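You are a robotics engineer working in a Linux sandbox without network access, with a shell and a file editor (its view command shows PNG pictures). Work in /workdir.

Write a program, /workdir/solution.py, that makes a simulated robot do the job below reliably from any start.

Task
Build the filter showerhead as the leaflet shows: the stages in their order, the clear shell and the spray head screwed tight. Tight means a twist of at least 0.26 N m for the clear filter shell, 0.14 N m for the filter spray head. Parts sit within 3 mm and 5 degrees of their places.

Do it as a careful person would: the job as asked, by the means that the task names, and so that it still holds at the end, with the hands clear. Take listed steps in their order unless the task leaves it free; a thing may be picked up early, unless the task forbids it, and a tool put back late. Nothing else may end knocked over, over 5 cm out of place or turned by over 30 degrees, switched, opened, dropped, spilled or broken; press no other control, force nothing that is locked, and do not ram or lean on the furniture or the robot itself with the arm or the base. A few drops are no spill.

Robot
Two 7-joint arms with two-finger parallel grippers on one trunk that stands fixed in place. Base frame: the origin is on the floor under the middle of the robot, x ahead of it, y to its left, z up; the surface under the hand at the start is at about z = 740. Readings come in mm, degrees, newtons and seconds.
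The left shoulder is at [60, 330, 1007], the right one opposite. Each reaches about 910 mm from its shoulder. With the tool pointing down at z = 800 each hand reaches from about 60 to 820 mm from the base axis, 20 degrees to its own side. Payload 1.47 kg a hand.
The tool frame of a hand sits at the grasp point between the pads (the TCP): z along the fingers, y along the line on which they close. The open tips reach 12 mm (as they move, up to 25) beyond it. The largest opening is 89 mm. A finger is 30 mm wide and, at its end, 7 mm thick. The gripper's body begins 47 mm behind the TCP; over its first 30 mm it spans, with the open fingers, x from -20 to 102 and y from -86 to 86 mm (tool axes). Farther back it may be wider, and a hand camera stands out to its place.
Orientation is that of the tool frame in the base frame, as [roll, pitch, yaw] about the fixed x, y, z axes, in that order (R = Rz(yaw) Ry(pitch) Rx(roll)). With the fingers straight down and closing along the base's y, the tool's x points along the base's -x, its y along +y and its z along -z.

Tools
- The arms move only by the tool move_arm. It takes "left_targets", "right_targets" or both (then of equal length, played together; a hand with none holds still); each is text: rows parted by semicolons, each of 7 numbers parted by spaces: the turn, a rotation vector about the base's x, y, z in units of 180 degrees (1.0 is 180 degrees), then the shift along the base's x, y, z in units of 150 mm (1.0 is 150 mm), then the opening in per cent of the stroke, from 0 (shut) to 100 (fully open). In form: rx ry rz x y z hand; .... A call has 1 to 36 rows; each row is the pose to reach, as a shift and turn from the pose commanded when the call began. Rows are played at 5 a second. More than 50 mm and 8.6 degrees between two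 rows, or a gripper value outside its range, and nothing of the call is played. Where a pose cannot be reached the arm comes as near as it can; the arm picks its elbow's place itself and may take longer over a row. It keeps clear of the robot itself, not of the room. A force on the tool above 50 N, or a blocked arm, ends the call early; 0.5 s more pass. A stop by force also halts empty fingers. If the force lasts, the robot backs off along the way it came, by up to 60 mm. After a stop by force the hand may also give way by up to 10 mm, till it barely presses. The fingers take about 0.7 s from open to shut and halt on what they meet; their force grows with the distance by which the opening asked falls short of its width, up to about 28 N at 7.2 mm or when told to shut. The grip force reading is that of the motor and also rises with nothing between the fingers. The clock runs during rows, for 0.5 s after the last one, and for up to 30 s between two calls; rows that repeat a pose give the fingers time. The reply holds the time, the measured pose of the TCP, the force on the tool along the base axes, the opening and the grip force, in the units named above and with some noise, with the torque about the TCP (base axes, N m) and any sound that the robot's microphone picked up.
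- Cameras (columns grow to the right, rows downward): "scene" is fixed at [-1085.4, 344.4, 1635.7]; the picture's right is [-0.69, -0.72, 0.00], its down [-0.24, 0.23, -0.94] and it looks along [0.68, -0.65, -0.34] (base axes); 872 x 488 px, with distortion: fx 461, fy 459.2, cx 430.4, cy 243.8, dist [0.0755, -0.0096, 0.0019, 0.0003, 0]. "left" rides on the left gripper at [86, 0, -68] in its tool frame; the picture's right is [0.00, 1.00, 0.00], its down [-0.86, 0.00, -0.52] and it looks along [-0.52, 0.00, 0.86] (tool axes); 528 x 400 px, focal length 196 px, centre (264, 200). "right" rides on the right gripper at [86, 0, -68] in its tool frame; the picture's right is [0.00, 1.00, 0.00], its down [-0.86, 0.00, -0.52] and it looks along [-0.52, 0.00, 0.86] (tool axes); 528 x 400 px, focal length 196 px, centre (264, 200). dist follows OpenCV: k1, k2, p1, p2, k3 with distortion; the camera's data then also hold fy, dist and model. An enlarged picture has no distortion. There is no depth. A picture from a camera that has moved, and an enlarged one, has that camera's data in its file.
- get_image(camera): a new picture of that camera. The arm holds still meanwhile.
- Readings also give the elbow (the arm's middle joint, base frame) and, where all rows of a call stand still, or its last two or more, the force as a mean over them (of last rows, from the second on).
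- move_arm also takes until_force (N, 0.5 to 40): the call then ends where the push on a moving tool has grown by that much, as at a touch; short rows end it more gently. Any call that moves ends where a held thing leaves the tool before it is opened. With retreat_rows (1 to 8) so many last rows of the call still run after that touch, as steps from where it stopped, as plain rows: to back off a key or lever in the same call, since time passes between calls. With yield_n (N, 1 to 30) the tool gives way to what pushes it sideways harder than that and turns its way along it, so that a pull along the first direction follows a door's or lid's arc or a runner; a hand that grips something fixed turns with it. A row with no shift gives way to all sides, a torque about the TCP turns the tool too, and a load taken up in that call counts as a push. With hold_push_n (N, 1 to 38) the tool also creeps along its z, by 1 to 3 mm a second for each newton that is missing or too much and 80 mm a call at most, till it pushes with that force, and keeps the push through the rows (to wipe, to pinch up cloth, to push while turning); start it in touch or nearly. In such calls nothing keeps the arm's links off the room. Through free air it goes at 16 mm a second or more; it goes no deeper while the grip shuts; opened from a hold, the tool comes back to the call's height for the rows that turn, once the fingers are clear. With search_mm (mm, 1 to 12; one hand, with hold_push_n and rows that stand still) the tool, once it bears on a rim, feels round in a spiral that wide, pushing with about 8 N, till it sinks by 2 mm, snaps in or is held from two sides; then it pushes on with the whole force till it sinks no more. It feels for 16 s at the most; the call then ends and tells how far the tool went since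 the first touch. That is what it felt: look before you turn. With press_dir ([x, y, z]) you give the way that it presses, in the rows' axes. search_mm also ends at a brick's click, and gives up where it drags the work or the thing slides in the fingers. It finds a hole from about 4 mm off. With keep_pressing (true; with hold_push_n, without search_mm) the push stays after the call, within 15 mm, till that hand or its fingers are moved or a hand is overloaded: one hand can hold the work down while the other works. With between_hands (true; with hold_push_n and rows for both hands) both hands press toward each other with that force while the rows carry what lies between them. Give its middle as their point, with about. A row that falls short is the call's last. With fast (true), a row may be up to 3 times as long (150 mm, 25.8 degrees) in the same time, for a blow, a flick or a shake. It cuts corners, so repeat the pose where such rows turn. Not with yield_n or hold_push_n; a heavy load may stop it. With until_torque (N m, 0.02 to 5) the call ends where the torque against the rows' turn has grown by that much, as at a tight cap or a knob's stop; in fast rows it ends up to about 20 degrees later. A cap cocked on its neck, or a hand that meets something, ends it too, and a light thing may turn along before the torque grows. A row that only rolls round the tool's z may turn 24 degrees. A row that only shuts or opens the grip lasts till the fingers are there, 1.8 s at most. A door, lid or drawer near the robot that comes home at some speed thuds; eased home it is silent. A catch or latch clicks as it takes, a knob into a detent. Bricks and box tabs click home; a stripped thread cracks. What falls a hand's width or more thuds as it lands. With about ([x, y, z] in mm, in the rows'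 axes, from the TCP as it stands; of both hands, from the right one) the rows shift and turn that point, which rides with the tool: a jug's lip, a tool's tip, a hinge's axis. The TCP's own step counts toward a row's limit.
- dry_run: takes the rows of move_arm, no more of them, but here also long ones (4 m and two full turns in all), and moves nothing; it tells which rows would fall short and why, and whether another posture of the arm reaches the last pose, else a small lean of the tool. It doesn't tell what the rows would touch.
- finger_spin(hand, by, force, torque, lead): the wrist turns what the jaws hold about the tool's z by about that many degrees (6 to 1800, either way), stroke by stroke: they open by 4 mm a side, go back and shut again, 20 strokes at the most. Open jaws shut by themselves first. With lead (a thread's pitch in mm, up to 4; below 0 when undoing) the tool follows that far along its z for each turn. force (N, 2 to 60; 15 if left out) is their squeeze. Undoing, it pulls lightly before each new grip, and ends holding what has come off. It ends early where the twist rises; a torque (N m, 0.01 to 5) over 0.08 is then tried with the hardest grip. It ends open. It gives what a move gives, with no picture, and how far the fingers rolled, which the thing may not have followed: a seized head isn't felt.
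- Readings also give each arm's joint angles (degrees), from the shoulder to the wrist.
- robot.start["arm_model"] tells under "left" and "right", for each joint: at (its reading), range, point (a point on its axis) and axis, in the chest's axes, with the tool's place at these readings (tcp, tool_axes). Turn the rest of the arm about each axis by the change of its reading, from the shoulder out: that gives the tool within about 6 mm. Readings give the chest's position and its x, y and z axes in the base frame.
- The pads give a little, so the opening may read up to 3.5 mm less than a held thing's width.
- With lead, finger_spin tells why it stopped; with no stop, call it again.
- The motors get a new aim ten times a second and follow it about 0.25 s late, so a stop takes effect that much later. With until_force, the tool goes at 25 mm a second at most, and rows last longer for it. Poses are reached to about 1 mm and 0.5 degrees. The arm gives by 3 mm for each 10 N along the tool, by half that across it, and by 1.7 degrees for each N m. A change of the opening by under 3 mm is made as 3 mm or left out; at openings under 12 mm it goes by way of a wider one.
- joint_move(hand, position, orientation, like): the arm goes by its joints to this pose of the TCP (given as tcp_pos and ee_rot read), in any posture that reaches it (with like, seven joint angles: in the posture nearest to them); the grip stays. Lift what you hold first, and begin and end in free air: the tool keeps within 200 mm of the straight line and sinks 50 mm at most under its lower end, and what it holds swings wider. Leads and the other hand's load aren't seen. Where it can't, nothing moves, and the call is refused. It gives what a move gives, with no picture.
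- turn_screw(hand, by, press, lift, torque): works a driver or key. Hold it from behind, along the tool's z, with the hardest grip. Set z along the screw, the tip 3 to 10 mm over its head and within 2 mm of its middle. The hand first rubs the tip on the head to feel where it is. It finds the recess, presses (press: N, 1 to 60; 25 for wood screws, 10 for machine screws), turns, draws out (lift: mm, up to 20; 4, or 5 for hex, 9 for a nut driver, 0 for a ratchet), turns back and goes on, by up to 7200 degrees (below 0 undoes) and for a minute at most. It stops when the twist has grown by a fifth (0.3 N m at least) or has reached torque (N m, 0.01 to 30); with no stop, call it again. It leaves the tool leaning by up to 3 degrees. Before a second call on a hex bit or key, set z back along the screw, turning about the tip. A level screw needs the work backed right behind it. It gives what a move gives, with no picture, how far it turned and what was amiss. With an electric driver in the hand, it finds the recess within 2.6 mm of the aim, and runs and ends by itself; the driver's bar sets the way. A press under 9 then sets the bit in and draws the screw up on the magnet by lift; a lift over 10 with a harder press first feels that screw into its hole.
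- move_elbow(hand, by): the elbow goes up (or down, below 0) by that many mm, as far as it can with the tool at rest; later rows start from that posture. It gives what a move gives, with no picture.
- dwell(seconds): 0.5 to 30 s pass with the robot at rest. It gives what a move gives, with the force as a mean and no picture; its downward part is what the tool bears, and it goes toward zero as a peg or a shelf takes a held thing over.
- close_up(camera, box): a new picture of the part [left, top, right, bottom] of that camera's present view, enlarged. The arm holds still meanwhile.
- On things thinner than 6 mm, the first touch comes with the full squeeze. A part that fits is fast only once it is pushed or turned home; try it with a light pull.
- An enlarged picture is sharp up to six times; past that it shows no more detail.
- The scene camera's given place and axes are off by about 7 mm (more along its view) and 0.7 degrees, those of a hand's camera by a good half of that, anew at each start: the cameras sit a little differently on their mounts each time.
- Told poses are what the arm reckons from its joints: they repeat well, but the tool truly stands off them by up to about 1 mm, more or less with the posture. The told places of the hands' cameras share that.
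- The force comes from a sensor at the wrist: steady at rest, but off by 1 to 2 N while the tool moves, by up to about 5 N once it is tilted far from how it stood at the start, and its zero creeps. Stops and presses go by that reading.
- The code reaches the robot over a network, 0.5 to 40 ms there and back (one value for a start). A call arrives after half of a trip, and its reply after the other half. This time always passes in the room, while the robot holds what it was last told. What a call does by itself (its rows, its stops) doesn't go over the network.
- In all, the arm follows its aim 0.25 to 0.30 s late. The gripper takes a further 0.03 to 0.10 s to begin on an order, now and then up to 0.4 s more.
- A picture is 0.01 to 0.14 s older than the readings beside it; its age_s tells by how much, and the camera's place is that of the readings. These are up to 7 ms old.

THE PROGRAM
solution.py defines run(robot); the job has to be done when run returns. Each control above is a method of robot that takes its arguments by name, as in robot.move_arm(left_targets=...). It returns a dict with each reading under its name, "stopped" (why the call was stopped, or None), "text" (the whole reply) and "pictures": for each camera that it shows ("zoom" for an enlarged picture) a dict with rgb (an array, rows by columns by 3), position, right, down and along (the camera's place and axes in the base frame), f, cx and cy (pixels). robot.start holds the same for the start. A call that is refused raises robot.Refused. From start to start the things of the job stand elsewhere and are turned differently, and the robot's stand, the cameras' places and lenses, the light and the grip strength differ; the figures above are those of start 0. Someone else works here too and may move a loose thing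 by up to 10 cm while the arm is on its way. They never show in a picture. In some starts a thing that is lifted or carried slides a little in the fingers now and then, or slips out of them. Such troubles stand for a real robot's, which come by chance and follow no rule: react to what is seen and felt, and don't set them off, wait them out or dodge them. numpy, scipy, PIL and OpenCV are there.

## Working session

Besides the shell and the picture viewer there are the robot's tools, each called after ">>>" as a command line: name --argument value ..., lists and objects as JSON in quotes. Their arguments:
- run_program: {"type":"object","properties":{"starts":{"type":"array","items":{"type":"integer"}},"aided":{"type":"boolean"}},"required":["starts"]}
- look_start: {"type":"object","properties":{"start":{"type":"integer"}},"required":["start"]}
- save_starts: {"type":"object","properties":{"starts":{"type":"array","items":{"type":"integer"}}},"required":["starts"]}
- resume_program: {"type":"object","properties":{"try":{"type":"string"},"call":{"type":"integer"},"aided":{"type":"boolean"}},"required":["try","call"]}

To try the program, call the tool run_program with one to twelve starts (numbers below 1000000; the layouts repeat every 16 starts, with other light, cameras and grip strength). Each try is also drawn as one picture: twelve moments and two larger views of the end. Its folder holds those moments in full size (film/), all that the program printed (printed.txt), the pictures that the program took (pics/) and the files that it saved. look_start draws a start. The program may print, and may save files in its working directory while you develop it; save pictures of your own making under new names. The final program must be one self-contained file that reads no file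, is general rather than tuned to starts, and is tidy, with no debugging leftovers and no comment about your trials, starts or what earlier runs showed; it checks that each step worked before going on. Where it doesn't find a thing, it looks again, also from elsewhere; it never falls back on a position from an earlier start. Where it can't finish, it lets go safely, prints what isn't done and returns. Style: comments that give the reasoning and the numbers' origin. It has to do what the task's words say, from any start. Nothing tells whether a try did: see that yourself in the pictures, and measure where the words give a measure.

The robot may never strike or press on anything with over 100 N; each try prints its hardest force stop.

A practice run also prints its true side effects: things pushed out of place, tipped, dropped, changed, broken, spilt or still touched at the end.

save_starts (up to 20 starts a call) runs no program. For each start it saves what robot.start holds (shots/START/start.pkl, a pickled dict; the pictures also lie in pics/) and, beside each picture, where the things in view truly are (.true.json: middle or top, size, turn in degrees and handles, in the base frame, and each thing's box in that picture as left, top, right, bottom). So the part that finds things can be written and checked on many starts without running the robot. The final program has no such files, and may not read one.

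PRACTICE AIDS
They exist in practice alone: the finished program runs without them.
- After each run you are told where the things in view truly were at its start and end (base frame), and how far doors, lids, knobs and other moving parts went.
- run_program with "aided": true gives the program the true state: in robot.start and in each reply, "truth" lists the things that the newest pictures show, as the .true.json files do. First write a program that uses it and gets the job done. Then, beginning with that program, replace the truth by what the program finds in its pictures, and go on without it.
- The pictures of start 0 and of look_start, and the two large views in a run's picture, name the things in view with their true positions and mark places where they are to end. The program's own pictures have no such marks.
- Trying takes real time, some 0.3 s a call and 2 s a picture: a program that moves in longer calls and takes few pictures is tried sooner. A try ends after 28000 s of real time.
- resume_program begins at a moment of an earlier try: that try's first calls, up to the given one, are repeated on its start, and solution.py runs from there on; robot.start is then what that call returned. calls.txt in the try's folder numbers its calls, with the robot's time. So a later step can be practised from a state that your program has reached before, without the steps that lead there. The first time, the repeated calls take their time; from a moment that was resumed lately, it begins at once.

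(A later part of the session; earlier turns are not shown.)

View /workdir/dev/a.png

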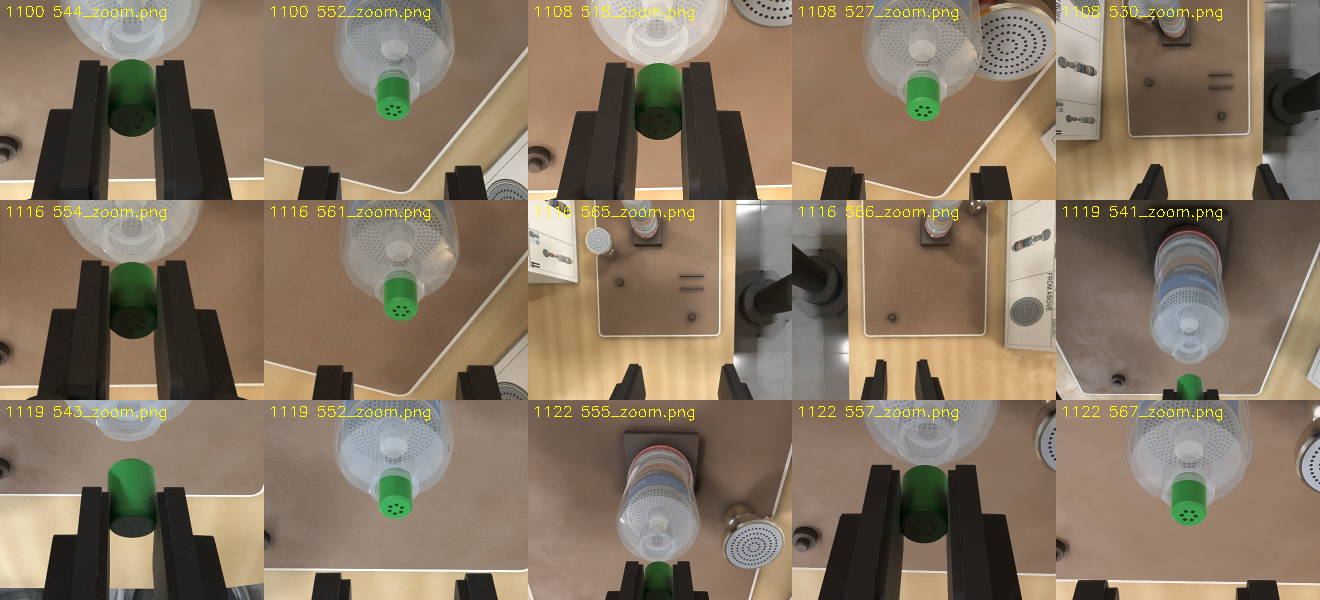

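View /workdir/runs/112_start1112/film.png

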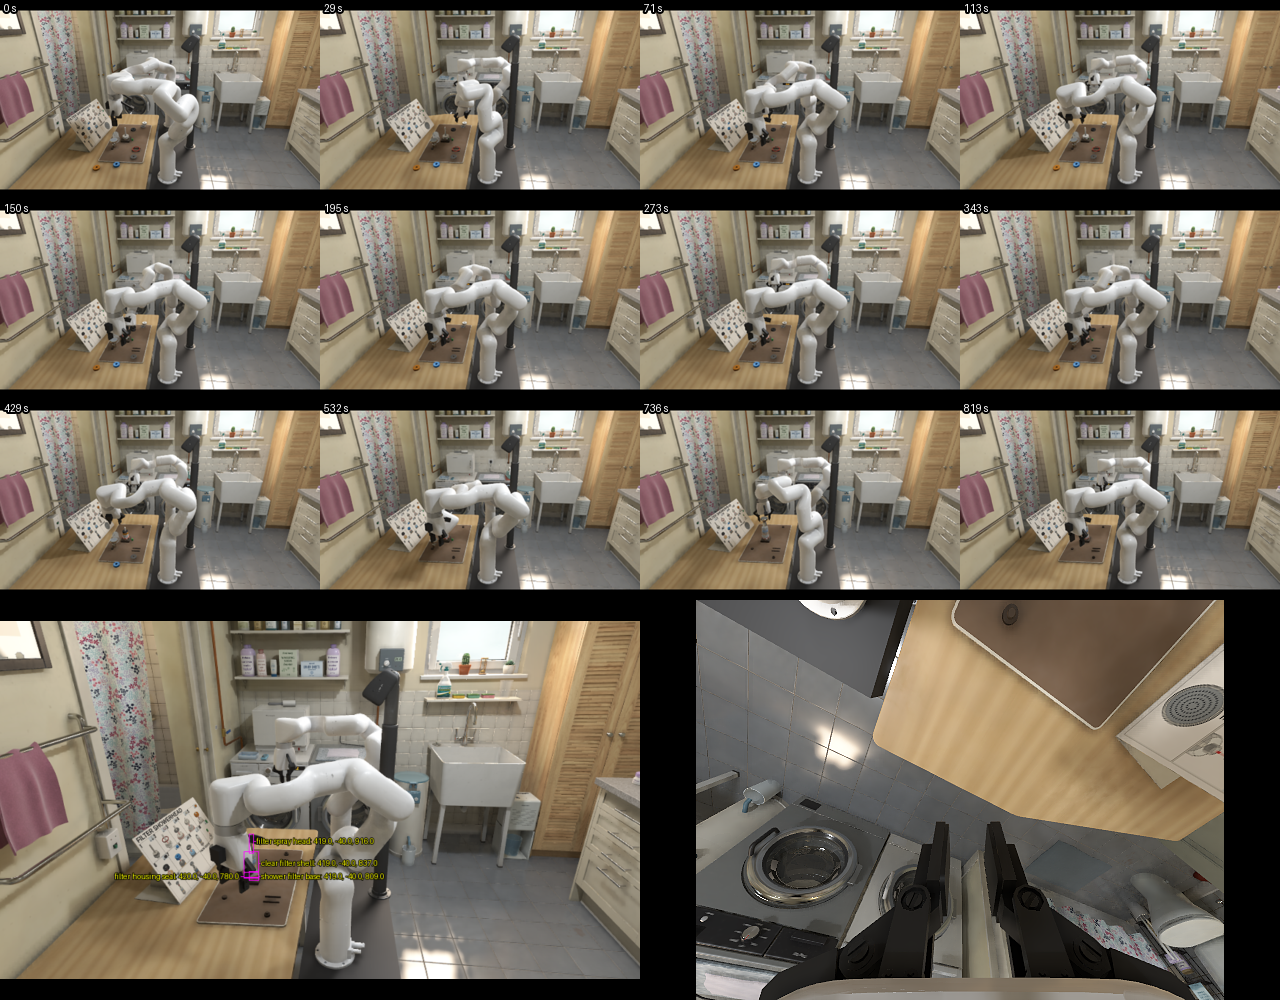

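```bash
cd /workdir && sed -n 1010,1480p solution.py
```

```text
    def top(self):
        """The height of the highest point of what is built, or of the empty socket's rim."""
        return self.board.origin[2] + max([SOCKET[2]] + [part.seat + part.shape.height for part in self.built])

    def things(self, *without):
        placed = {**self.loose, **{part: self.seat(part) for part in self.built}}
        return [(part, pose) for part, pose in placed.items() if part not in without]

    def under(self, part):
        """What is built, if a loose part lies on that; else nothing."""
        return self.built if norm((self.loose[part].foot - self.seat(part).foot)[:2]) < 20 else []

    def refute(self, part):
        self.refuted[part].append(self.loose.pop(part))

    def judged(self, part, pose):
        """A fit, less 0.1 of its quality for each time that it has been refuted. It has none if a third
        of it lies inside of other parts, whose edges it has then taken. Only the threaded parts are hollow."""
        shape = part.shape
        points = pose.at(shape.height / 2) + cube(max(shape.radius, shape.height / 2), 2)
        points, solids = points[shape.contains(pose, points)], [] if part.thread else self.things(part)
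        inside = sum(other.shape.contains(at, points).mean() for other, at in solids if not other.thread)
        refuted = sum(norm(other.foot - pose.foot) < 8 for other in self.refuted[part])
        return Pose(pose.foot, pose.axis, (pose.quality - 0.1 * refuted) * (inside < 1 / 3))

    def ground(self, points):
        """The height of the table, or of the board and its blocks, under each point."""
        over = (abs(self.board.local(points)[..., None, :2] - BLOCKS[:, :2]) <= BLOCKS[:, 2:4]).all(-1)
        return self.board.origin[2] + np.where(over, BLOCKS[:, 4], TABLE_TOP).max(-1)

    def set_down(self, shape, pose):
        """The pose, raised or lowered till the part just touches the ground."""
        points = shape.cloud(pose)
        return pose.shifted(UP * (self.ground(points) - points[:, 2]).max())

    def room(self, part, spots):
        """How far these spots are from the other things, the blocks, the work and the leaflet.
        The higher a thing is, the less its distance counts."""
        local = self.board.local(spots)[:, :2]
        blocks = norm(np.maximum(abs(local[:, None] - BLOCKS[1:, :2]) - BLOCKS[1:, 2:4], 0)).min(1)
        others = [norm((spots - pose.at(other.shape.height / 2))[:, :2]) for other, pose in self.things(part)]
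        return np.min([2.2 * blocks, 0.6 * norm(local - SOCKET[:2]), -self.leaflet.local(spots)[:, 0], *others], 0)

    def free_places(self, part, tilt):
        """Poses with this tilt in which the part rests at the roomiest spot of either half of the board."""
        spots = grid(195, 5, AHEAD * 0.45)
        room = self.room(part, self.board.world(spots))
        spots = [self.board.world(spots[(room * (side * spots[:, 1] > 0)).argmax()]) for side in (1, -1)]
        return [self.set_down(part.shape, Pose(spot - axis * part.shape.height / 2, axis))
                for spot in spots for axis in attitudes(tilt, 45)]

    def resting(self, shape, pose):
        """How a part may rest about here: level on any ground within 6 mm, or, where it
        overhangs a step, tipped any way that brings its middle lower than it was on the step."""
        middle = shape.height / 2
        heights = {round(self.set_down(shape, pose.shifted(by)).foot[2], 1) for by in grid(6, 6)}
        tipped = [self.set_down(shape, pose.turned(level(way) * tilt, pose.at(middle)).shifted(level(way - 90) * 4))
                  for way in range(0, 360, 30) for tilt in (8, 16, 24)]
        return ([pose.shifted(UP * (height - pose.foot[2])) for height in heights],
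                [p for p in tipped if p.at(middle)[2] < max(heights) + pose.axis[2] * middle - 0.5])

    def examine(self, part, view, rough):
        """The exact pose of a loose part, from a close picture and a rough pose."""
        shape, view, middle = part.shape, view.among(self.things(part)), part.shape.height / 2
        step = np.degrees(3 / max(middle, shape.radius))  # this turn moves its ends by 3 mm
        lying = abs(rough.axis[2]) < 0.7
        if lying:
            ends = [rough] if shape.reversible else [rough, rough.reversed(shape.height)]
            starts = [pose for end in ends for pose in search(
                shape, view, [end.turned(UP * step * k, end.at(middle)) for k in range(-4, 5)], grid(16, 2), 1.5)[:1]]
        else:
            starts = [rough.turned(swing(rough.axis, UP * np.sign(rough.axis[2])), rough.at(middle))]
        flat, tipped = ([rough], []) if angle(rough.axis, UP) < 4 else ([], [rough])  # a shadow may mislead the search
        for start in starts:
            levels, tips = self.resting(shape, start)
            flat += search(shape, view, levels, grid(9, 1.1))[:2]
            tipped += search(shape, view, tips, grid(9, 1.1))[:2]
        flat = [fit(shape, [view], pose, (3, 3, 0.5), 0.7 * step if lying else 0.1) for pose in flat]
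        tipped = [fit(shape, [view], pose, (3, 3, 1), 3) for pose in tipped]
        # A free tilt always fits a little better, so it has to fit clearly better.
        return max(flat + tipped, key=lambda pose: pose.quality + 0.06 * (pose in flat))

    def drift(self, view, before):
        """How far from its noted place a close picture shows what is built; None if it doesn't show.
        before: more parts that may be in front of it, with their poses."""
        stack, seat, view = Stack(self.built), self.seat(self.built[0]), view.among({**self.loose, **before}.items())
        pose = fit(stack, [view], search(stack, view, [seat], grid(6, 0.75))[0], (2, 2, 0.4), 0.3)
        middle = self.built[-1].seat / 2 + 44  # about the middle of its widest parts, where the fit is best
        return pose.at(middle) - seat.at(middle) if pose.quality > 0.8 * SURE else None

    def on_stack(self, part, views):
        """The pose in which the last picture shows the part on what is built; None if it doesn't."""
        seat, shape = self.seat(part), part.shape
        if shape is SEAL:  # the flange under it has nearly the same outline, and the seal may sit steeply cocked
            sights = [(view, self.drift(view, {part: seat})) for view in views]
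            pose = trace_seal(part, [(view, drift) for view, drift in sights if drift is not None], seat)
            return pose if pose.quality > SURE else None
        drift = self.supposing(self.built + [part], {}).drift(views[-1], {}) if views[1:] else None
        if drift is not None:  # where the first look has failed, the board may have been nudged
            self.board, seat = self.board.shifted(drift * [1, 1, 0]), seat.shifted(drift * [1, 1, 0])
        view = views[-1].among(self.things())
        poses = [seat.shifted(UP * z) for z in np.arange(0, self.top() - seat.foot[2] + 2)]
        starts = search(shape, view, poses, grid(1, 1))[:3]
        pose = clearest(fit(shape, [view], start, (0.3, 0.3, 3), 1.5) for start in starts)
        inside = view.silhouette(part.coloured, pose) > 0
        coloured = shape is SHELL or view.likeness(part)[inside].sum() > 0.4 * inside.sum()  # the shell is clear
        return pose if coloured and pose.quality > SURE and pose.foot[2] > seat.foot[2] - 2.5 else None

    def seated(self, part, pose):
        """A part that has been felt home gets the benefit of the millimetre and degree by which a look may err.
        One that merely drops into place needn't have been felt, if it shows clearly."""
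        felt = part in self.fast
        return (pose.foot[2] - self.seat(part).foot[2] < SEATED + felt and angle(pose.axis, UP) < 4 + felt
                and (felt or pose.quality > SURE + 0.15 and not part.thread and part.shape is not SEAL))

    def brown(self, view):
        """The board's tint in a picture of the table."""
        points = self.board.world(grid(250, 12, AHEAD * 0.6))
        return np.median(tint(view.colours(points))[view.shows(points)], 0)

    def appearance(self, part, axis, view):
        """The shape by which the part shows in a picture of the table, and how much like it each pixel is."""
        like = view.likeness(part)
        if not part.mirrors(axis):
            return part.coloured, like
        # Chrome has no colour of its own, but unlike shadows and edges its gleams vary in every direction.
        size = 3 + int(4 / self.grain(view))
        gleams = cv2.cornerMinEigenVal(np.float32(view.hues()[1]), size)
        gleams = np.float32(gleams > max(0.025 ** 2, 6 * np.percentile(gleams, 40)))  # well over the sensor's grain
        return part.shape, np.maximum(like, 0.7 * cv2.erode(cv2.dilate(gleams, disc(size)), disc(1.5 * size)))

    def grain(self, view):
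        return view.grain(view.on_level(view.middle, self.board.origin[2]))

    def still_there(self, part, view):
        """Whether a picture of the table shows the part where it was last seen."""
        pose, grain = self.loose[part], self.grain(view)
        shape, like = self.appearance(part, pose.axis, view)
        merit, by = match(like, view.silhouette(shape, pose), 2 + 5 / grain, 8)
        return merit > 0.3 and norm(by) * grain < 4

    def spot(self, part, view, tilt):
        """Rough poses with this tilt in which the part would account for a patch in a picture of the table."""
        axes, middle, grain = attitudes(tilt, 10), part.shape.height / 2, self.grain(view)
        shape, like = self.appearance(part, axes[0], view)
        # Where other things are known to show, a colour says little either way.
        if self.leaflet:
            cv2.fillConvexPoly(like, cv2.convexHull(view.project(self.leaflet.world(SHEET[0])).astype(np.int32)), 0.4)
        for other, pose in self.things(part):
            like[view.silhouette(other.shape, pose) > 0] *= 0.3
        size = part.shape.radius / grain
        patches = cv2.GaussianBlur(like, (0, 0), 0.75 * size) - cv2.GaussianBlur(like, (0, 0), 1.5 * size)
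        # The table's wood is brown like the board, unlike the floor and the robot beyond its edge.
        on_table = cv2.GaussianBlur(np.float32(view.hues()[0] == "brown"), (0, 0), 35 / grain) > 0.25
        rows, columns = np.nonzero((patches == cv2.dilate(patches, disc(size))) & (patches > 0.015) & on_table)
        seeds, reach = np.c_[columns, rows][np.argsort(-patches[rows, columns])], BLOCKS[0, 2:4] + STRAY
        seeds = [seed for seed in seeds
                 if (abs(self.board.local(view.on_level(seed, self.board.origin[2]))[:2]) < reach).all()]
        found = []
        for seed in seeds[:8]:
            matches = []
            for axis in axes:
                pose = self.set_down(part.shape, Pose(view.on_level(seed, self.board.origin[2]) - axis * middle, axis))
                patch = shape.cloud(pose).mean(0)
                pose = pose.shifted(view.on_level(seed, patch[2]) - patch)
                merit, by = match(like, view.silhouette(shape, pose), 2 + 5 / grain, int(size) + 2)
                place = view.on_level(view.project(pose.at(middle)) + by, pose.at(middle)[2])
                matches.append(Pose(place - axis * middle, axis, merit))
            found.append(clearest(matches))
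        return [pose for pose in found if pose.quality > 0.3 and view.shows(shape.cloud(pose)).mean() > 0.8]


def read_leaflet(view, leaflet):
    """The stages' names in the order of the leaflet's steps 4 to 7; None if they don't all show clearly.
    Each of these panels shows the new stage in full colour, with bare paper on both sides of it."""
    misfits = []
    for u, v in STAGE_PANELS:
        patch = LEFT * u + SHEET_UP * v + grid(6, 1, LEFT * 2, SHEET_UP)
        stage, paper = (np.median(tint(view.colours(leaflet.world(points))), 0)
                        for points in (patch, np.r_[patch + LEFT * 32, patch - LEFT * 32]))
        misfits.append({name: norm(stage - paper - colour) for name, colour in PRINTED.items()})
    worst, order = min((max(panel[name] for panel, name in zip(misfits, order)), order)
                       for order in itertools.permutations(PRINTED))
    return order if worst < 0.3 else None  # a third of the least difference between two of the colours


def match(like, silhouette, band, reach):
    """How much more like there is inside the silhouette than in a band round it, at the best
    shift within reach, and that shift. All in pixels."""
    if not silhouette.any():
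        return 0.0, np.zeros(2)
    around = cv2.dilate(silhouette, disc(band)) - cv2.dilate(silhouette, disc(1))
    x, y, width, height = cv2.boundingRect(around | silhouette)
    weights = (silhouette / silhouette.sum() - around / around.sum())[y:y + height, x:x + width]
    window = np.pad(like, reach, "edge")[y:y + height + 2 * reach, x:x + width + 2 * reach]
    _, merit, _, place = cv2.minMaxLoc(cv2.matchTemplate(window, weights.astype(np.float32), cv2.TM_CCORR))
    return merit, np.array(place) - reach


# ------------------------------------------------------------------ planning

class Relief:
    """The height of whatever stands on the table, in cells of a millimetre. Hands come straight
    down onto their work, so a pose is free if the hand lies above the relief."""
    SIZE = 1200
    MARGINS = {2: 80, 4: 45, 8: 15, 15: 0}  # mm kept from other things: the cost of keeping no more

    def __init__(self, table, close=()):
        """close: the parts that the hand works on. It may come as near to them as to the board."""
        self.corner = table.board.origin[:2] - self.SIZE / 2
        near = np.full((self.SIZE, self.SIZE), table.board.origin[2] + TABLE_TOP, np.float32)
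        for x, y, half_x, half_y, top in BLOCKS:
            corners = table.board.world([x, y, top] + np.sign(level(np.arange(45, 360, 90))) * [half_x, half_y, 0])
            cv2.fillConvexPoly(near, np.column_stack(self.cells(corners)[::-1]), corners[0, 2])
        near, others = near - 1.5, np.zeros_like(near)  # fingertips may brush the ground
        clouds = [(near if part in close else others, part.shape.cloud(pose, 1.5) + UP)
                  for part, pose in table.things()]
        if table.leaflet:
            sheet = SHEET_MIDDLE + grid(215, 2, LEFT, SHEET_UP * 0.72)
            clouds.append((others, table.leaflet.world(sheet - AHEAD * 15)))  # its place is known less well
        for heights, points in clouds:
            np.maximum.at(heights, self.cells(points), points[:, 2])
        near, self.others, self.layers = cv2.dilate(near, disc(1)), cv2.dilate(others, disc(5)), {}
        for margin in self.MARGINS:
            more = margin - max(self.layers, default=0)
            others = cv2.dilate(others, disc(more)) + more
            self.layers[margin] = np.maximum(near, others)

    def cells(self, points):
        return tuple(np.clip(points[:, :2] - self.corner + 0.5, 0, self.SIZE - 1).astype(np.int32).T)

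    def headroom(self, points, margin):
        """How far the points may sink and still keep this margin."""
        return (points[:, 2] - self.layers[margin][self.cells(points)]).min()

    def screens(self, point, eye):
        """Whether one of the other things stands in the line of sight."""
        line = np.linspace(point, eye, 50)
        return (line[:, 2] < self.others[self.cells(line)]).any()

    def crowding(self, points):
        """A cost for how near the points are to other things; infinite where they touch."""
        kept = itertools.takewhile(lambda margin: self.headroom(points, margin) > -0.01, self.MARGINS)
        return min((self.MARGINS[margin] for margin in kept), default=np.inf)


Plan = collections.namedtuple("Plan", "cost arm hold hand gap", defaults=[np.inf] + [None] * 4)
SPINS = np.arange(0, 360, 15)
RELEASE = 8  # mm by which the fingers open to let go
RUN_UP = 8  # mm behind a part at which the fingers come down to push it: twice what its noted place may be off
CRAMPED = 150  # from this cost on, a plan has only a few millimetres or degrees to spare


def cheapest(plans, surcharge=lambda plan: 0):
    """The surcharge is slow to reckon, so it is added only to the plans that can still win."""
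    best = Plan()
    for plan in sorted(plans, key=lambda plan: plan.cost):
        if plan.cost < best.cost:
            best = min(best, plan._replace(cost=plan.cost + surcharge(plan)), key=lambda plan: plan.cost)
    return best


def hands(hold, pose, spins=SPINS):
    """The hands in which a part that is held so has this pose, one for each spin about its axis."""
    for spin in spins:
        axes = basis(pose.axis) @ turn(UP * spin) @ basis(hold.axis, LEFT).T
        if axes[2, 2] < 0.05:  # never from below
            yield Frame(pose.foot - axes @ hold.foot, axes)


def aligned(hand, hold, pose):
    """The hand, turned as little as can be and shifted so that the part that it holds has this pose."""
    axes = turn(swing(hand.axes @ hold.axis, pose.axis)) @ hand.axes
    return Frame(pose.foot - axes @ hold.foot, axes)


def awkwardness(arm, hand):
    """A cost for working there: least with the fingers down, on the arm's own side."""
    return 0.8 * slant(hand) + 0.03 * abs(arm.winding(hand) - 90) + 0.03 * (400 - arm.sign * hand.origin[1])


def strained(plans, lift):
    """The cheapest plan, counting the arm's strain at its hand and lift mm higher."""
    return cheapest(plans, lambda plan: 2 * plan.arm.strain(plan.hand, plan.hand.shifted(UP * lift)))


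def plan_placing(arm, part, hold, target, relief, fall, spins=SPINS):
    """The best hand for letting go of the part at the target, or up to fall mm above it where there is no room."""
    cloud, plans = np.r_[hand_cloud(round(part.width)), hand_cloud(round(part.width + RELEASE))], []
    for hand in hands(hold, target, spins):
        points = hand.world(cloud)
        above = max(0, -relief.headroom(points, 2))
        if above <= fall:
            cost = above + relief.crowding(points + UP * above) + awkwardness(arm, hand)
            plans.append(Plan(cost, arm, hold, hand.shifted(UP * above)))
    return strained(plans, 35 - min(relief.headroom(target.foot[None], 2), 0))  # the part comes down over the tube


def plan_grip(arm, part, hold, pose, relief):
    """The best hand and opening for taking the part in this hold."""
    shut, plans = hand_cloud(round(part.width + 5)), []  # the fingers reach deeper as they close
    for hand in hands(hold, pose):
        cost, gap = min((relief.crowding(hand.world(np.r_[hand_cloud(round(gap)), shut])) + extra, gap)
                        for gap, extra in ((part.width + 18, 0), (part.width + 9, 20)))
        cost += 60 * relief.screens(pose.at(part.shape.height / 2), hand.world(CAMERA.origin))
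        plans.append(Plan(cost + awkwardness(arm, hand), arm, hold, hand, gap))
    return strained(plans, HOVER)


def plan_grips(table, arms, part, holds, step):
    """The best grip of each arm on a loose part in each hold; a hold costs step more than the one before it."""
    relief = Relief(table, [part] + table.under(part))
    grips = [plan_grip(arm, part, hold, table.loose[part], relief) for hold in holds for arm in arms]
    return [grip._replace(cost=grip.cost + step * (k // len(arms))) for k, grip in enumerate(grips)]


def plan_unhooking(table, arms, seal):
    """The best grip of each arm on a seal that hangs askew round the base. Only where its high side
    rises over the boss is there room for a pad's corner inside it, between the seal and the tube."""
    pose, relief, gap = table.loose[seal], Relief(table, [seal] + table.built), seal.width + RELEASE
    spokes, plans = level(np.arange(0, 360, 3)) @ basis(pose.axis).T, []
    for spoke, lean, skew in itertools.product(spokes[spokes[:, 2] > 0], (0, 8, 16), range(-20, 21, 10)):
        uphill = np.cross(pose.axis, spoke) * np.cross(pose.axis, spoke)[2]
        axes = tool(bearing(uphill) + skew, lean)
        hand = Frame(pose.at(2) + spoke * 26.8 - axes @ (-13.5, 0, tip(gap) - 2.5), axes)
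        points = hand.world(hand_cloud(gap))
        blocked = sum(relief.headroom(points + by, 2) < 0 for by in np.r_[grid(1, 1), [-UP]])  # if it errs by 1 mm
        cost = relief.crowding(points) + abs(skew) + 5 * blocked
        plans += [Plan(cost + awkwardness(arm, hand), arm, hand.local(pose), hand, gap) for arm in arms]
    return [strained([plan for plan in plans if plan.arm is arm], HOVER) for arm in arms]


def plan_carrying(grips, part, target, relief, fall):
    """The best of the grips, counting what it costs to let go of the part at the target."""
    return cheapest(grips, lambda grip: plan_placing(grip.arm, part, grip.hold, target, relief, fall).cost)


def plan_transfer(table, arms, part):
    """The best grip on a loose part among those in which it can also be put in its place."""
    relief = Relief(table.supposing(table.built, {part: None}), table.built)
    return plan_carrying(plan_grips(table, arms, part, part.holds, 2), part, table.seat(part), relief, part.fall)


def plan_pressing(table, arms, part, pose):
    """A plan with two hands whose fingertips bear on a seated ring. The palm has to pass the tube,
    28 mm off the axis, so each hand bears on one half of the ring only, with the pads' corners."""
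    aside = 28
    gap = 2 * np.sqrt((part.shape.radius - 3) ** 2 - (aside - 16) ** 2)
    relief, points = Relief(table, table.built), hand_cloud(round(gap + RELEASE)) + AHEAD * 2  # it may brush the tube
    around, plans = list(hands(hold(0, (-aside, 0, tip(gap)), part.shape.height), table.seat(part))), []
    for arm, change in zip(arms, (0, 30)):  # the arm that has just looked knows the place best
        costs = [strained([Plan(relief.crowding(hand.world(points)), arm, hand=hand)], HOVER).cost
                 + awkwardness(arm, hand) + change for hand in around]
        # Best are the highest side first, then the opposite one, 12 spins on.
        for i, apart in itertools.product(range(len(around)), range(9, 16)):
            cost = costs[i] + costs[i - apart] + 20 * abs(apart - 12) + 150 * pose.axis @ around[i].axes[:, 0]
            plans.append(Plan(cost, arm, None, [around[i], around[i - apart]], gap))
    if not cheapest(plans).arm:
        raise Failure("there is no room to press it home")
    return cheapest(plans)


def plan_move(table, arms, part, before):
    """For a part that can't go straight onto the parts before it: a grip, and a pose in which to lay it down so
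    that it can, or at least rests in a less awkward attitude. None if there is no such move."""
    hooked = part.shape is SEAL and table.under(part)
    grips = plan_unhooking(table, arms, part) if hooked else plan_grips(table, arms, part, part.moving_holds(), 0.4)
    relief = Relief(table.supposing(table.built, {part: None}))
    present = np.argmin(abs(np.array(part.tilts) - angle(table.loose[part].axis, UP)))
    for tilt in part.tilts[:present + 1]:
        moves = [(plan_carrying(grips, part, pose, relief, part.drop), pose) for pose in table.free_places(part, tilt)]
        # Along the base's y, a lying part can be taken again from either end.
        for grip, target in sorted(moves, key=lambda move: move[0].cost + 40 * abs(move[1].axis[0])):
            later = table.supposing(before, {part: target})
            if grip.cost < np.inf and (tilt != part.tilts[present] or plan_transfer(later, arms, part).cost < CRAMPED):
                return grip, target
    return None


def plan_laying(table, arm, wanted):
    """A pose in which to lay the held part down, if need be another than the wanted one, and the hand for it.
    Where the fingers would meet the ground first, it has to drop the rest: half a pad's length at most."""
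    part, relief = arm.part, Relief(table)
    poses = [wanted] + table.free_places(part, angle(wanted.axis, UP))
    for fall, pose in itertools.product((part.drop + 4, 21), poses):
        plan = plan_placing(arm, part, arm.hold, pose, relief, fall)
        if plan.arm:
            return pose, plan.hand
    raise Failure(f"there is no room to lay the {part.name} down")


def in_the_way(table, arms, part):
    """The loose neighbours without which the part could be taken."""
    for other, pose in list(table.loose.items()):
        if other is not part and norm(pose.foot - table.loose[part].foot) < 200:  # the hand's half width and a shell
            without = table.supposing(table.built, {other: None})
            if plan_transfer(without, arms, part).arm or plan_move(without, arms, part, table.built):
                yield other


def plan_push(table, arms, part):
    """For a part that the fingers can't get round: a plan with the shut fingers RUN_UP behind it,
    and a shift by which they can push it to where it has more room. None if there is no such shift."""
    pose, present, relief = table.loose[part], Relief(table), Relief(table.supposing(table.built, {part: None}))
    middle, cloud, lying = pose.at(part.waist), part.shape.cloud(pose), abs(pose.axis[2]) < 0.7
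    ways = bearing(pose.axis) + np.r_[-16:17:8, 164:197:8] if lying else SPINS  # across its axis it would roll away
    shifts = np.concatenate([level(ways) * length for length in (40, 60, 80)])
    on_board = (abs(table.board.local(middle + shifts)[:, :2]) < BLOCKS[0, 2:4] - 30).all(1)  # or it might fall off
    gains = (table.room(part, middle + shifts) - table.room(part, middle[None])) * on_board
    low, high = np.percentile(cloud[:, 2], [0, 100])
    tips = Pose([*middle[:2], 0.8 * low + 0.2 * high])  # pushed this low, it doesn't tip over
    for by in shifts[np.argsort(-gains)[:(gains > 5).sum()]]:
        steps, plans = np.linspace(0 * by, by, 6), []
        # It may stay in touch with what it lies against, but not run into it.
        if any(relief.headroom(cloud + step, 2) < min(relief.headroom(cloud, 2), 0) - 1 for step in steps):
            continue
        for fingers in by_tips(0, 0, range(-60, 61, 15)):
            for hand in hands(fingers, tips, bearing(by) + np.arange(0, 360, 90)):  # square to the way
                points = hand.world(hand_cloud(0))
                back = unit(by) * ((cloud @ unit(by)).min() - (points[points[:, 2] < high] @ unit(by)).max())
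                start = hand.shifted(back - unit(by) * RUN_UP)
                if present.headroom(start.world(hand_cloud(0)), 2) > 0:
                    cost = relief.crowding((points + back + steps[:, None]).reshape(-1, 3))
                    plans += [Plan(cost + awkwardness(arm, start), arm, None, start, 0) for arm in arms]
        plan = strained(plans, HOVER)
        if plan.arm:
            return plan, by
    return None


# ------------------------------------------------------- moving and looking

HOVER = 70  # mm over a grip at which the fingertips clear every part
# Lookouts over each half of the board: the camera's shift ahead and outward, and the radius in view.
LOOKOUTS = ((0, 250, 250), (-100, 190, 300), (40, 340, 450), (-60, 280, 450))
# Winding, lean, distance and the target's place in the picture; the last ones stand in for those that fail.
CALIBRATION_VIEWS = ((90, -30, 400, 0, 0), (20, 0, 260, 0, 0), (90, 10, 270, 0, -35), (135, -20, 280, 35, 0),
                     (135, -20, 280, -35, 0), (180, -10, 400, 0, -20), (250, 0, 260, 0, 0), (170, -25, 260, 0, 0),
                     (210, 15, 270, 0, -30), (290, 10, 280, 0, -10), (140, -35, 330, 0, 0), (45, -15, 300, 0, 0),
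                     (0, 10, 290, 0, -20), (110, -35, 270, 0, 10))


class Bench:
    """Both arms, and what they know of the table. One arm works at a time."""

    def __init__(self, robot):
        self.arms = Arm(robot, "left"), Arm(robot, "right")
        self.table, self.parts = None, []

    # -- moving

    def route(self, arm, goal):
        """Straight up, across and straight down to the goal, as low as leaves 15 mm to spare.
        Empty where the arm can't reach that high."""
        relief, points, way = Relief(self.table), arm.cloud(), [arm.hand] + arm.way(arm.hand, goal)
        steps = [[start] + arm.way(start, end, 10) for start, end in zip(way, way[1:])]
        needed = [max(max(-relief.headroom(hand.world(points), 15), 15 - relief.headroom(hand.world(points), 2))
                      for hand in step) for step in steps]
        for first, last in sorted(itertools.product(range(0, 200, 10), repeat=2), key=sum):
            lifts = np.linspace(first, last, len(way))
            across = [hand.shifted(UP * lift) for hand, lift in zip(way, lifts)]
            if (np.minimum(lifts[1:], lifts[:-1]) >= needed).all() and arm.strain(*across[:0:-2]) < np.inf:
                # A repeated pose keeps the lagging arm from cutting the corner.
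                return (arm.way(arm.hand, across[0], 15) + across[:bool(first)]
                        + [hand for leg in zip(across, across[1:]) for hand in arm.way(*leg, 48)]  # a row takes 50 mm
                        + (across[-1:] * 2 + arm.way(across[-1], goal, 15) if last else []))
        return []

    def travel(self, arm, goal):
```

```bash
cd /workdir && sed -n 1480,1800p solution.py
```

```text
    def travel(self, arm, goal):
        rest = self.rest(arm)
        # A wrist that has bent back a little on the way down recovers on the way up.
        while -20 < arm.joints[5] < 0 and arm.hand.origin[2] < rest.origin[2] - HOVER:
            if not arm.follow(arm.way(arm.hand, arm.hand.shifted(UP * HOVER), 15)):
                break
        if arm.joints[5] < 0 or not arm.follow(self.route(arm, goal)):
            # A flipped wrist or a drifted elbow is set right well away from the work, and the way begun from there.
            arm.shift(UP * np.clip(rest.origin[2] - arm.hand.origin[2], 0, 200))
            if not arm.follow(arm.way(arm.hand, rest)):
                arm.shift(rest.origin - arm.hand.origin)
            arm.swing_to(rest)
            if not arm.follow(self.route(arm, goal)):
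                arm.missed.append(goal)
                raise Failure("the arm doesn't reach its aim")

    def rest(self, arm):
        return Frame([REST[0], arm.sign * REST[1], self.table.board.origin[2] + 320], tool(arm.sign * 60))

    def park(self, arm):
        rest = self.rest(arm)
        if norm(arm.hand.origin - rest.origin) > 20:
            self.travel(arm, rest)
            if abs(arm.posture(rest) - arm.joints).max() > 30:  # rows let the elbow drift
                arm.swing_to(rest)

    def withdraw(self):
        for arm in self.by_turn() if self.table else ():
            self.park(arm)

    def by_turn(self):
        """The arm that is at work, then the other."""
        return sorted(self.arms, key=lambda arm: arm is not self.arm)

    def use(self, arm):
        self.arm = arm
        self.park(self.by_turn()[1])
        return arm

    def vantage(self, points, candidates):
        """Goes to the first of these hands that is free and whose camera has the points in sight.
        Tells whether there was one."""
        arm, relief = self.arm, Relief(self.table)
        for hand in candidates:
            eye, q = hand.world(CAMERA.origin), CAMERA.local(hand.local(points))
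            seen = (abs(q[:, :2]) < 0.9 * q[:, 2:]).all(1) & ~behind_hand(hand, arm.opening, eye, points)
            for part, pose in [*self.table.loose.items()] + ([(arm.part, hand.world(arm.hold))] if arm.part else []):
                seen &= ~part.shape.hides(pose, points, eye)
            if seen.mean() > 0.9 and relief.headroom(hand.world(arm.cloud()), 15) > 0 and arm.strain(hand) < np.inf:
                if self.route(arm, hand):
                    self.travel(arm, hand)
                    return True
        return False

    # -- getting to know the place

    def prepare(self, retries=2):
        try:
            self.take_stock()
        except Failure as trouble:
            if not retries:
                raise
            print(f"Trouble in looking round: {trouble}.")
            self.withdraw()
            self.prepare(retries - 1)

    def take_stock(self):
        """Finds the board, calibrates the cameras, reads the leaflet and finds the parts."""
        self.find_board()
        table = self.table
        next(self.leaflet_views())  # for now only so that the arms keep clear of it
        sockets, filled = zip(*(self.calibrate(self.use(arm)) for arm in self.arms))
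        shared = np.mean(sockets, 0)
        for arm, socket in zip(self.arms, sockets):
            arm.offset, arm.hand = arm.offset + socket - shared, arm.hand.shifted(shared - socket)
        table.board = table.board.shifted(shared - table.board.world(SOCKET))
        readings = (read_leaflet(view, table.leaflet) for view in self.leaflet_views())
        self.parts = kit(next(order for order in readings if order))
        if any(filled):
            table.built = self.parts[:1]
        self.survey(self.parts[len(table.built):])

    def lookout(self, arm, middle, ahead, outward):
        """The camera looks straight down from 440 mm over the board, higher than the leaflet stands."""
        axes = tool(arm.sign * 90, -28)
        eye = np.minimum(middle, [520, np.inf, np.inf]) + [ahead, arm.sign * outward, 440]
        return Frame(eye - axes @ CAMERA.origin, axes)

    def find_board(self):
        """Anywhere on the table (z = 740) that both arms reach."""
        guess = Frame([480, 0, 740 - TABLE_TOP], np.eye(3))
        for ahead, outward, _ in LOOKOUTS:
            for arm in self.arms:
                arm.swing_to(self.lookout(arm, guess.origin, ahead, outward))
            views = [arm.look() for arm in self.arms]
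            board = find_frame(views, BORDER, guess, 240, 15, (10,))
            if board:
                self.table = Table(board)
                return
        raise Failure("the work board isn't in sight")

    def leaflet_views(self):
        """Pictures of the leaflet behind the board, from one place after another.
        Each is aimed at where the last one showed it."""
        table = self.table
        for distance, arm in itertools.product((480, 430, 530), self.by_turn()):
            guess = table.leaflet or table.board.shifted([220, 0, TABLE_TOP])
            middle = guess.world(SHEET_MIDDLE)
            self.use(arm)
            if self.vantage(middle[None], [viewpoint(middle, tool(0, lean), distance, 0, -12) for lean in (33, 45)]):
                view = arm.look(middle, 240 if table.leaflet else 300)
                leaflet = find_frame([view], SHEET, guess, 140, 25, (10, 3.3, 1.1))
                if leaflet:
                    table.leaflet = leaflet
                    yield view
        raise Failure("the leaflet can't be read")

    def calibrate(self, arm):
        """Finds how the camera sits on its mount, from views of the socket (or of the base, should
        that stand in it already) from all sides. Returns where this arm reckons the socket to be,
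        and whether the base is in it."""
        guess, yaw = self.table.board.world(SOCKET), bearing(self.table.board.axes[:, 0])
        seen, filled = [], 0
        for winding, lean, *place in CALIBRATION_VIEWS:
            if len(seen) < 8 and self.vantage(guess[None], [viewpoint(guess, tool(arm.sign * winding, lean), *place)]):
                view = arm.look(guess + UP * 10, 55)
                socket = find_socket(view, guess, yaw, 20)
                if socket is None:
                    poses = [Pose(guess - UP * (SOCKET[2] + z)) for z in (-10, -5, 0, 5, 10)]
                    pose = fit(BASE, [view], search(BASE, view, poses, grid(20, 1))[0], (10, 10, 10), 0.5)
                    if pose.quality > 0.6:
                        socket, filled = pose.at(SOCKET[2]), filled + 1
                if socket is not None:
                    seen.append((view, (socket - view.eye) @ view.axes))
        if len(seen) < 5:
            raise Failure("the board's socket isn't in sight")

        def errors(unknowns):
            rows = [unknowns[:3] / 5, unknowns[3:6] / 0.5]  # the mount's stated errors, in mm and degrees
            for view, point in seen:
                view.remount(unknowns[:6])
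                error = (unknowns[6:] - view.eye) @ view.axes - point
                # A view tells the direction to 0.25 mm, the distance about seven times worse.
                rows.append((error - 0.85 * unit(point) * (error @ unit(point))) / 0.25)
            return np.concatenate(rows)

        solution = least_squares(errors, np.r_[np.zeros(6), guess], loss="soft_l1").x
        arm.mount_error = solution[:6]
        return solution[6:], filled > len(seen) / 2

    # -- finding things

    def overlook(self, ahead, outward, radius):
        """Each arm's picture of its half of the table. Notes where the board is by now,
        and forgets the parts that no longer lie where they did."""
        table = self.table
        for arm in self.by_turn():
            self.travel(arm, self.lookout(arm, table.board.origin, ahead, outward))
        views = {arm: arm.look(table.board.world(LEFT * arm.sign * 170), radius) for arm in self.arms}
        board = (find_frame(views.values(), BORDER, table.board, 12, 2, (3, 1))
                 or find_frame(views.values(), BORDER, table.board, 120, 20, (10, 3, 1)) or table.board)
        error = board.world(SOCKET) - table.board.world(SOCKET)  # up to 4 mm from this high; more is a true shift
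        table.board = board.shifted(-error * (norm(error) < 4))
        for arm, view in views.items():
            arm.brown = view.brown = table.brown(view)
        table.loose = {part: pose for part, pose in table.loose.items()
                       if table.under(part) or any(table.still_there(part, view) for view in views.values())}
        return views

    def survey(self, wanted):
        """Looks where the loose parts are by now, from more lookouts while a wanted part is missing."""
        table, tried = self.table, collections.defaultdict(list)
        for lookout in LOOKOUTS:
            views = self.overlook(*lookout)
            # The pale parts are told apart best in this order: the most marked pattern first, cotton last.
            parts = sorted(self.parts, key=lambda part: [HEAD, SCREEN, SHELL, BASE, part.shape].index(part.shape))
            patches = collections.defaultdict(list)
            for toppled, part in itertools.product((False, True), parts):
                known = table.loose[part].quality if part in table.loose else 0
                if part not in (*table.built, self.arm.part) and known < SURE + 0.1:
                    # A single picture is trusted less where a toppled part is concerned, which can lie in many ways.
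                    tilts, needed = (part.tilts[1:], SURE + 0.2) if toppled else (part.tilts[:1], SURE - 0.05)
                    patches[part] += self.identify(part, views, tilts, max(known, needed))
            for part in wanted:
                patches[part].sort(key=lambda rough: -rough.quality)
                points = [rough.at(part.shape.height / 2) for rough in patches[part]]
                points = [point for point in points if all(norm(point - other) > 30 for other in tried[part])]
                if points and part not in table.loose:
                    tried[part].append(points[0])
                    self.look_round(part, points[0])
            if all(part in table.loose for part in wanted):
                return

    def seek(self, part):
        self.survey([part])
        if part not in self.table.loose:
            raise Failure(f"the {part.name} isn't in sight")

    def identify(self, part, views, tilts, best_fit):
        """Takes a close look at the patches that might be the part, and notes the best if it beats best_fit.
        Returns their rough poses."""
        table, best_patch = self.table, 0
        patches = [(rough, arm) for arm in views for tilt in tilts for rough in table.spot(part, views[arm], tilt)]
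        for rough, arm in sorted(patches, key=lambda patch: -patch[0].quality)[:6]:
            if rough.quality < best_patch - 0.15:
                break
            view = arm.look(rough.at(part.shape.height / 2), 70)
            pose = table.judged(part, table.examine(part, view, rough))
            if pose.quality > best_fit and part.looks_right(view, pose):
                table.loose[part], best_patch, best_fit = pose, rough.quality, pose.quality
        return [rough for rough, _ in patches]

    def look_round(self, part, point):
        """Seeks a part that may lean on something near the point, in pictures from three sides."""
        table, views = self.table, []
        arm = self.use(self.arms[int(point[1] < 0)])
        hands = [viewpoint(point, tool(arm.sign * winding, lean), distance)
                 for distance in (320, 400) for lean in (0, -20) for winding in range(0, 300, 20)]
        while len(views) < 3 and self.vantage(point[None], hands):
            views.append(arm.look(point, 45 + max(part.shape.radius, part.shape.height / 2)).among(table.things(part)))
            hands = [hand for hand in hands if angle(hand.world(CAMERA.origin) - point, views[-1].eye - point) > 36]
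        poses = find_freely(part, views, point, 30) if len(views) > 1 else [Pose(point)]
        pose = clearest(table.judged(part, pose) for pose in poses)
        needed = SURE * (0.8 if part.mirrors(pose.axis) else 1)  # chrome has no edge where it mirrors the board
        if pose.quality > needed and any(part.looks_right(view, pose) for view in views):
            table.loose[part] = pose

    def inspect(self, part):
        """The exact pose of a loose part that the hand is over."""
        arm, table = self.arm, self.table
        view = arm.look_at(part.shape, table.loose[part])
        pose = table.examine(part, view, table.loose[part])
        if pose.quality < SURE:
            table.refute(part)
            raise Failure("it isn't where it was")
        table.loose[part] = pose
        return pose, view

    def locate_stack(self, over):
        """Looks exactly where the next part has to go: from as near to this hand as the view is free,
        because the arm's small errors change with its posture."""
        arm, table = self.arm, self.table
        socket, seat = table.board.world(SOCKET), table.seat(self.parts[0])
        radius, heights = (25, np.linspace(30, table.top() - seat.foot[2], 5)) if table.built else (18, SOCKET[2:])
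        points = np.concatenate([seat.at(height) + level(np.arange(0, 360, 30)) * radius for height in heights])
        middle = points.mean(0)
        for winding in (0, 60, -60):
            near = [] if winding else [over.shifted(by) for by in sorted(grid(160, 20), key=norm)]
            places = (0, -25), (0, -34), (35, 0), (-35, 0)  # in the picture, past what the hand holds
            upright = [viewpoint(middle, tool(arm.sign * (arm.winding(over) + winding + by), lean), 280, *place)
                       for by in (0, 40, -40) for lean in (-25, 0) for place in places]
            if not self.vantage(points, near + upright):
                continue
            view = arm.look(middle, 12 + norm(points - middle).max())
            if table.built:
                drift = table.drift(view, {arm.part: arm.hand.world(arm.hold)})
            else:
                found = find_socket(view, socket, bearing(table.board.axes[:, 0]), 6)
                drift = None if found is None else found - socket
            if drift is not None:
                table.board = table.board.shifted(drift * [1, 1, 0])
                return
        raise Failure("the work isn't where it was")

    def check_hold(self):
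        """Looks how the part sits in the fingers by now."""
        arm, expected = self.arm, self.arm.hand.world(self.arm.hold)
        view = arm.look_at(arm.part.shape, expected, 18)
        pose = find_held(arm.part, view, expected)
        arm.askew = pose.quality < SURE or angle(pose.axis, expected.axis) > 12  # a look errs by 8 at worst
        if arm.askew:
            raise Failure(f"the {arm.part.name} doesn't sit in the fingers as it should")
        arm.hold = arm.hand.local(pose)
        return view

    def seen_on_stack(self, part):
        """How the part sits on what is built, seen from low down where heights show well; None if it isn't there."""
        arm, table, seat = self.arm, self.table, self.table.seat(part)
        highest = table.top() - seat.foot[2] + 2
        middle, rim = seat.at(part.shape.height / 2), level(np.arange(0, 360, 20)) * part.shape.radius
        first, size, views = arm.winding(arm.hand), part.shape.radius + 14 + (highest + part.shape.height) / 3, []
        pose = None
        for winding in first + np.array([0, 180, 90, 270]):
            if self.vantage(middle + rim, (viewpoint(middle, tool(arm.sign * (winding + by), lean), 240)
                                           for lean in (15, 0) for by in (0, -25, 25))):
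                views.append(arm.look(middle + UP * highest / 3, size))
                pose = table.on_stack(part, views) or pose
                # Glare can blur a rim, so one look alone doesn't overrule what the hand has felt.
                if len(views) == 3 or pose and (views[1:] or part not in table.fast or table.seated(part, pose)):
                    break
        return pose

# ------------------------------------------------------------------- the job

TOUCH = 6  # N: well over the 2 N by which the force reading errs while the tool moves
PATIENCE = 40  # steps for one part, counting a failed one thrice; it takes three to five when all goes well


class Job(Bench):
    """The steps of the assembly."""

    def __init__(self, robot):
        super().__init__(robot)
        self.flat = None  # where a flat of the held base's foot faces, in the tool frame
        self.source = None  # where the held part can be laid down, in the board's frame

    def build(self):
        self.prepare()
        table, effort, troubles, begun = self.table, collections.Counter(), 0, set()
        cramped = [part for part in table.loose if self.cramped(part)]
        while len(table.built) < len(self.parts):
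            part = self.parts[len(table.built)]
            effort[part] += 3 if troubles else 1
            if effort[part] > PATIENCE:
                raise Failure(f"the {part.name} can't be put in its place")
            try:
                if troubles == 1 and self.holding() is part and not self.arm.askew:
                    self.survey([])  # the board or a neighbour may have been moved
                elif troubles:
                    self.let_go()
                if effort[part] == 1:
```

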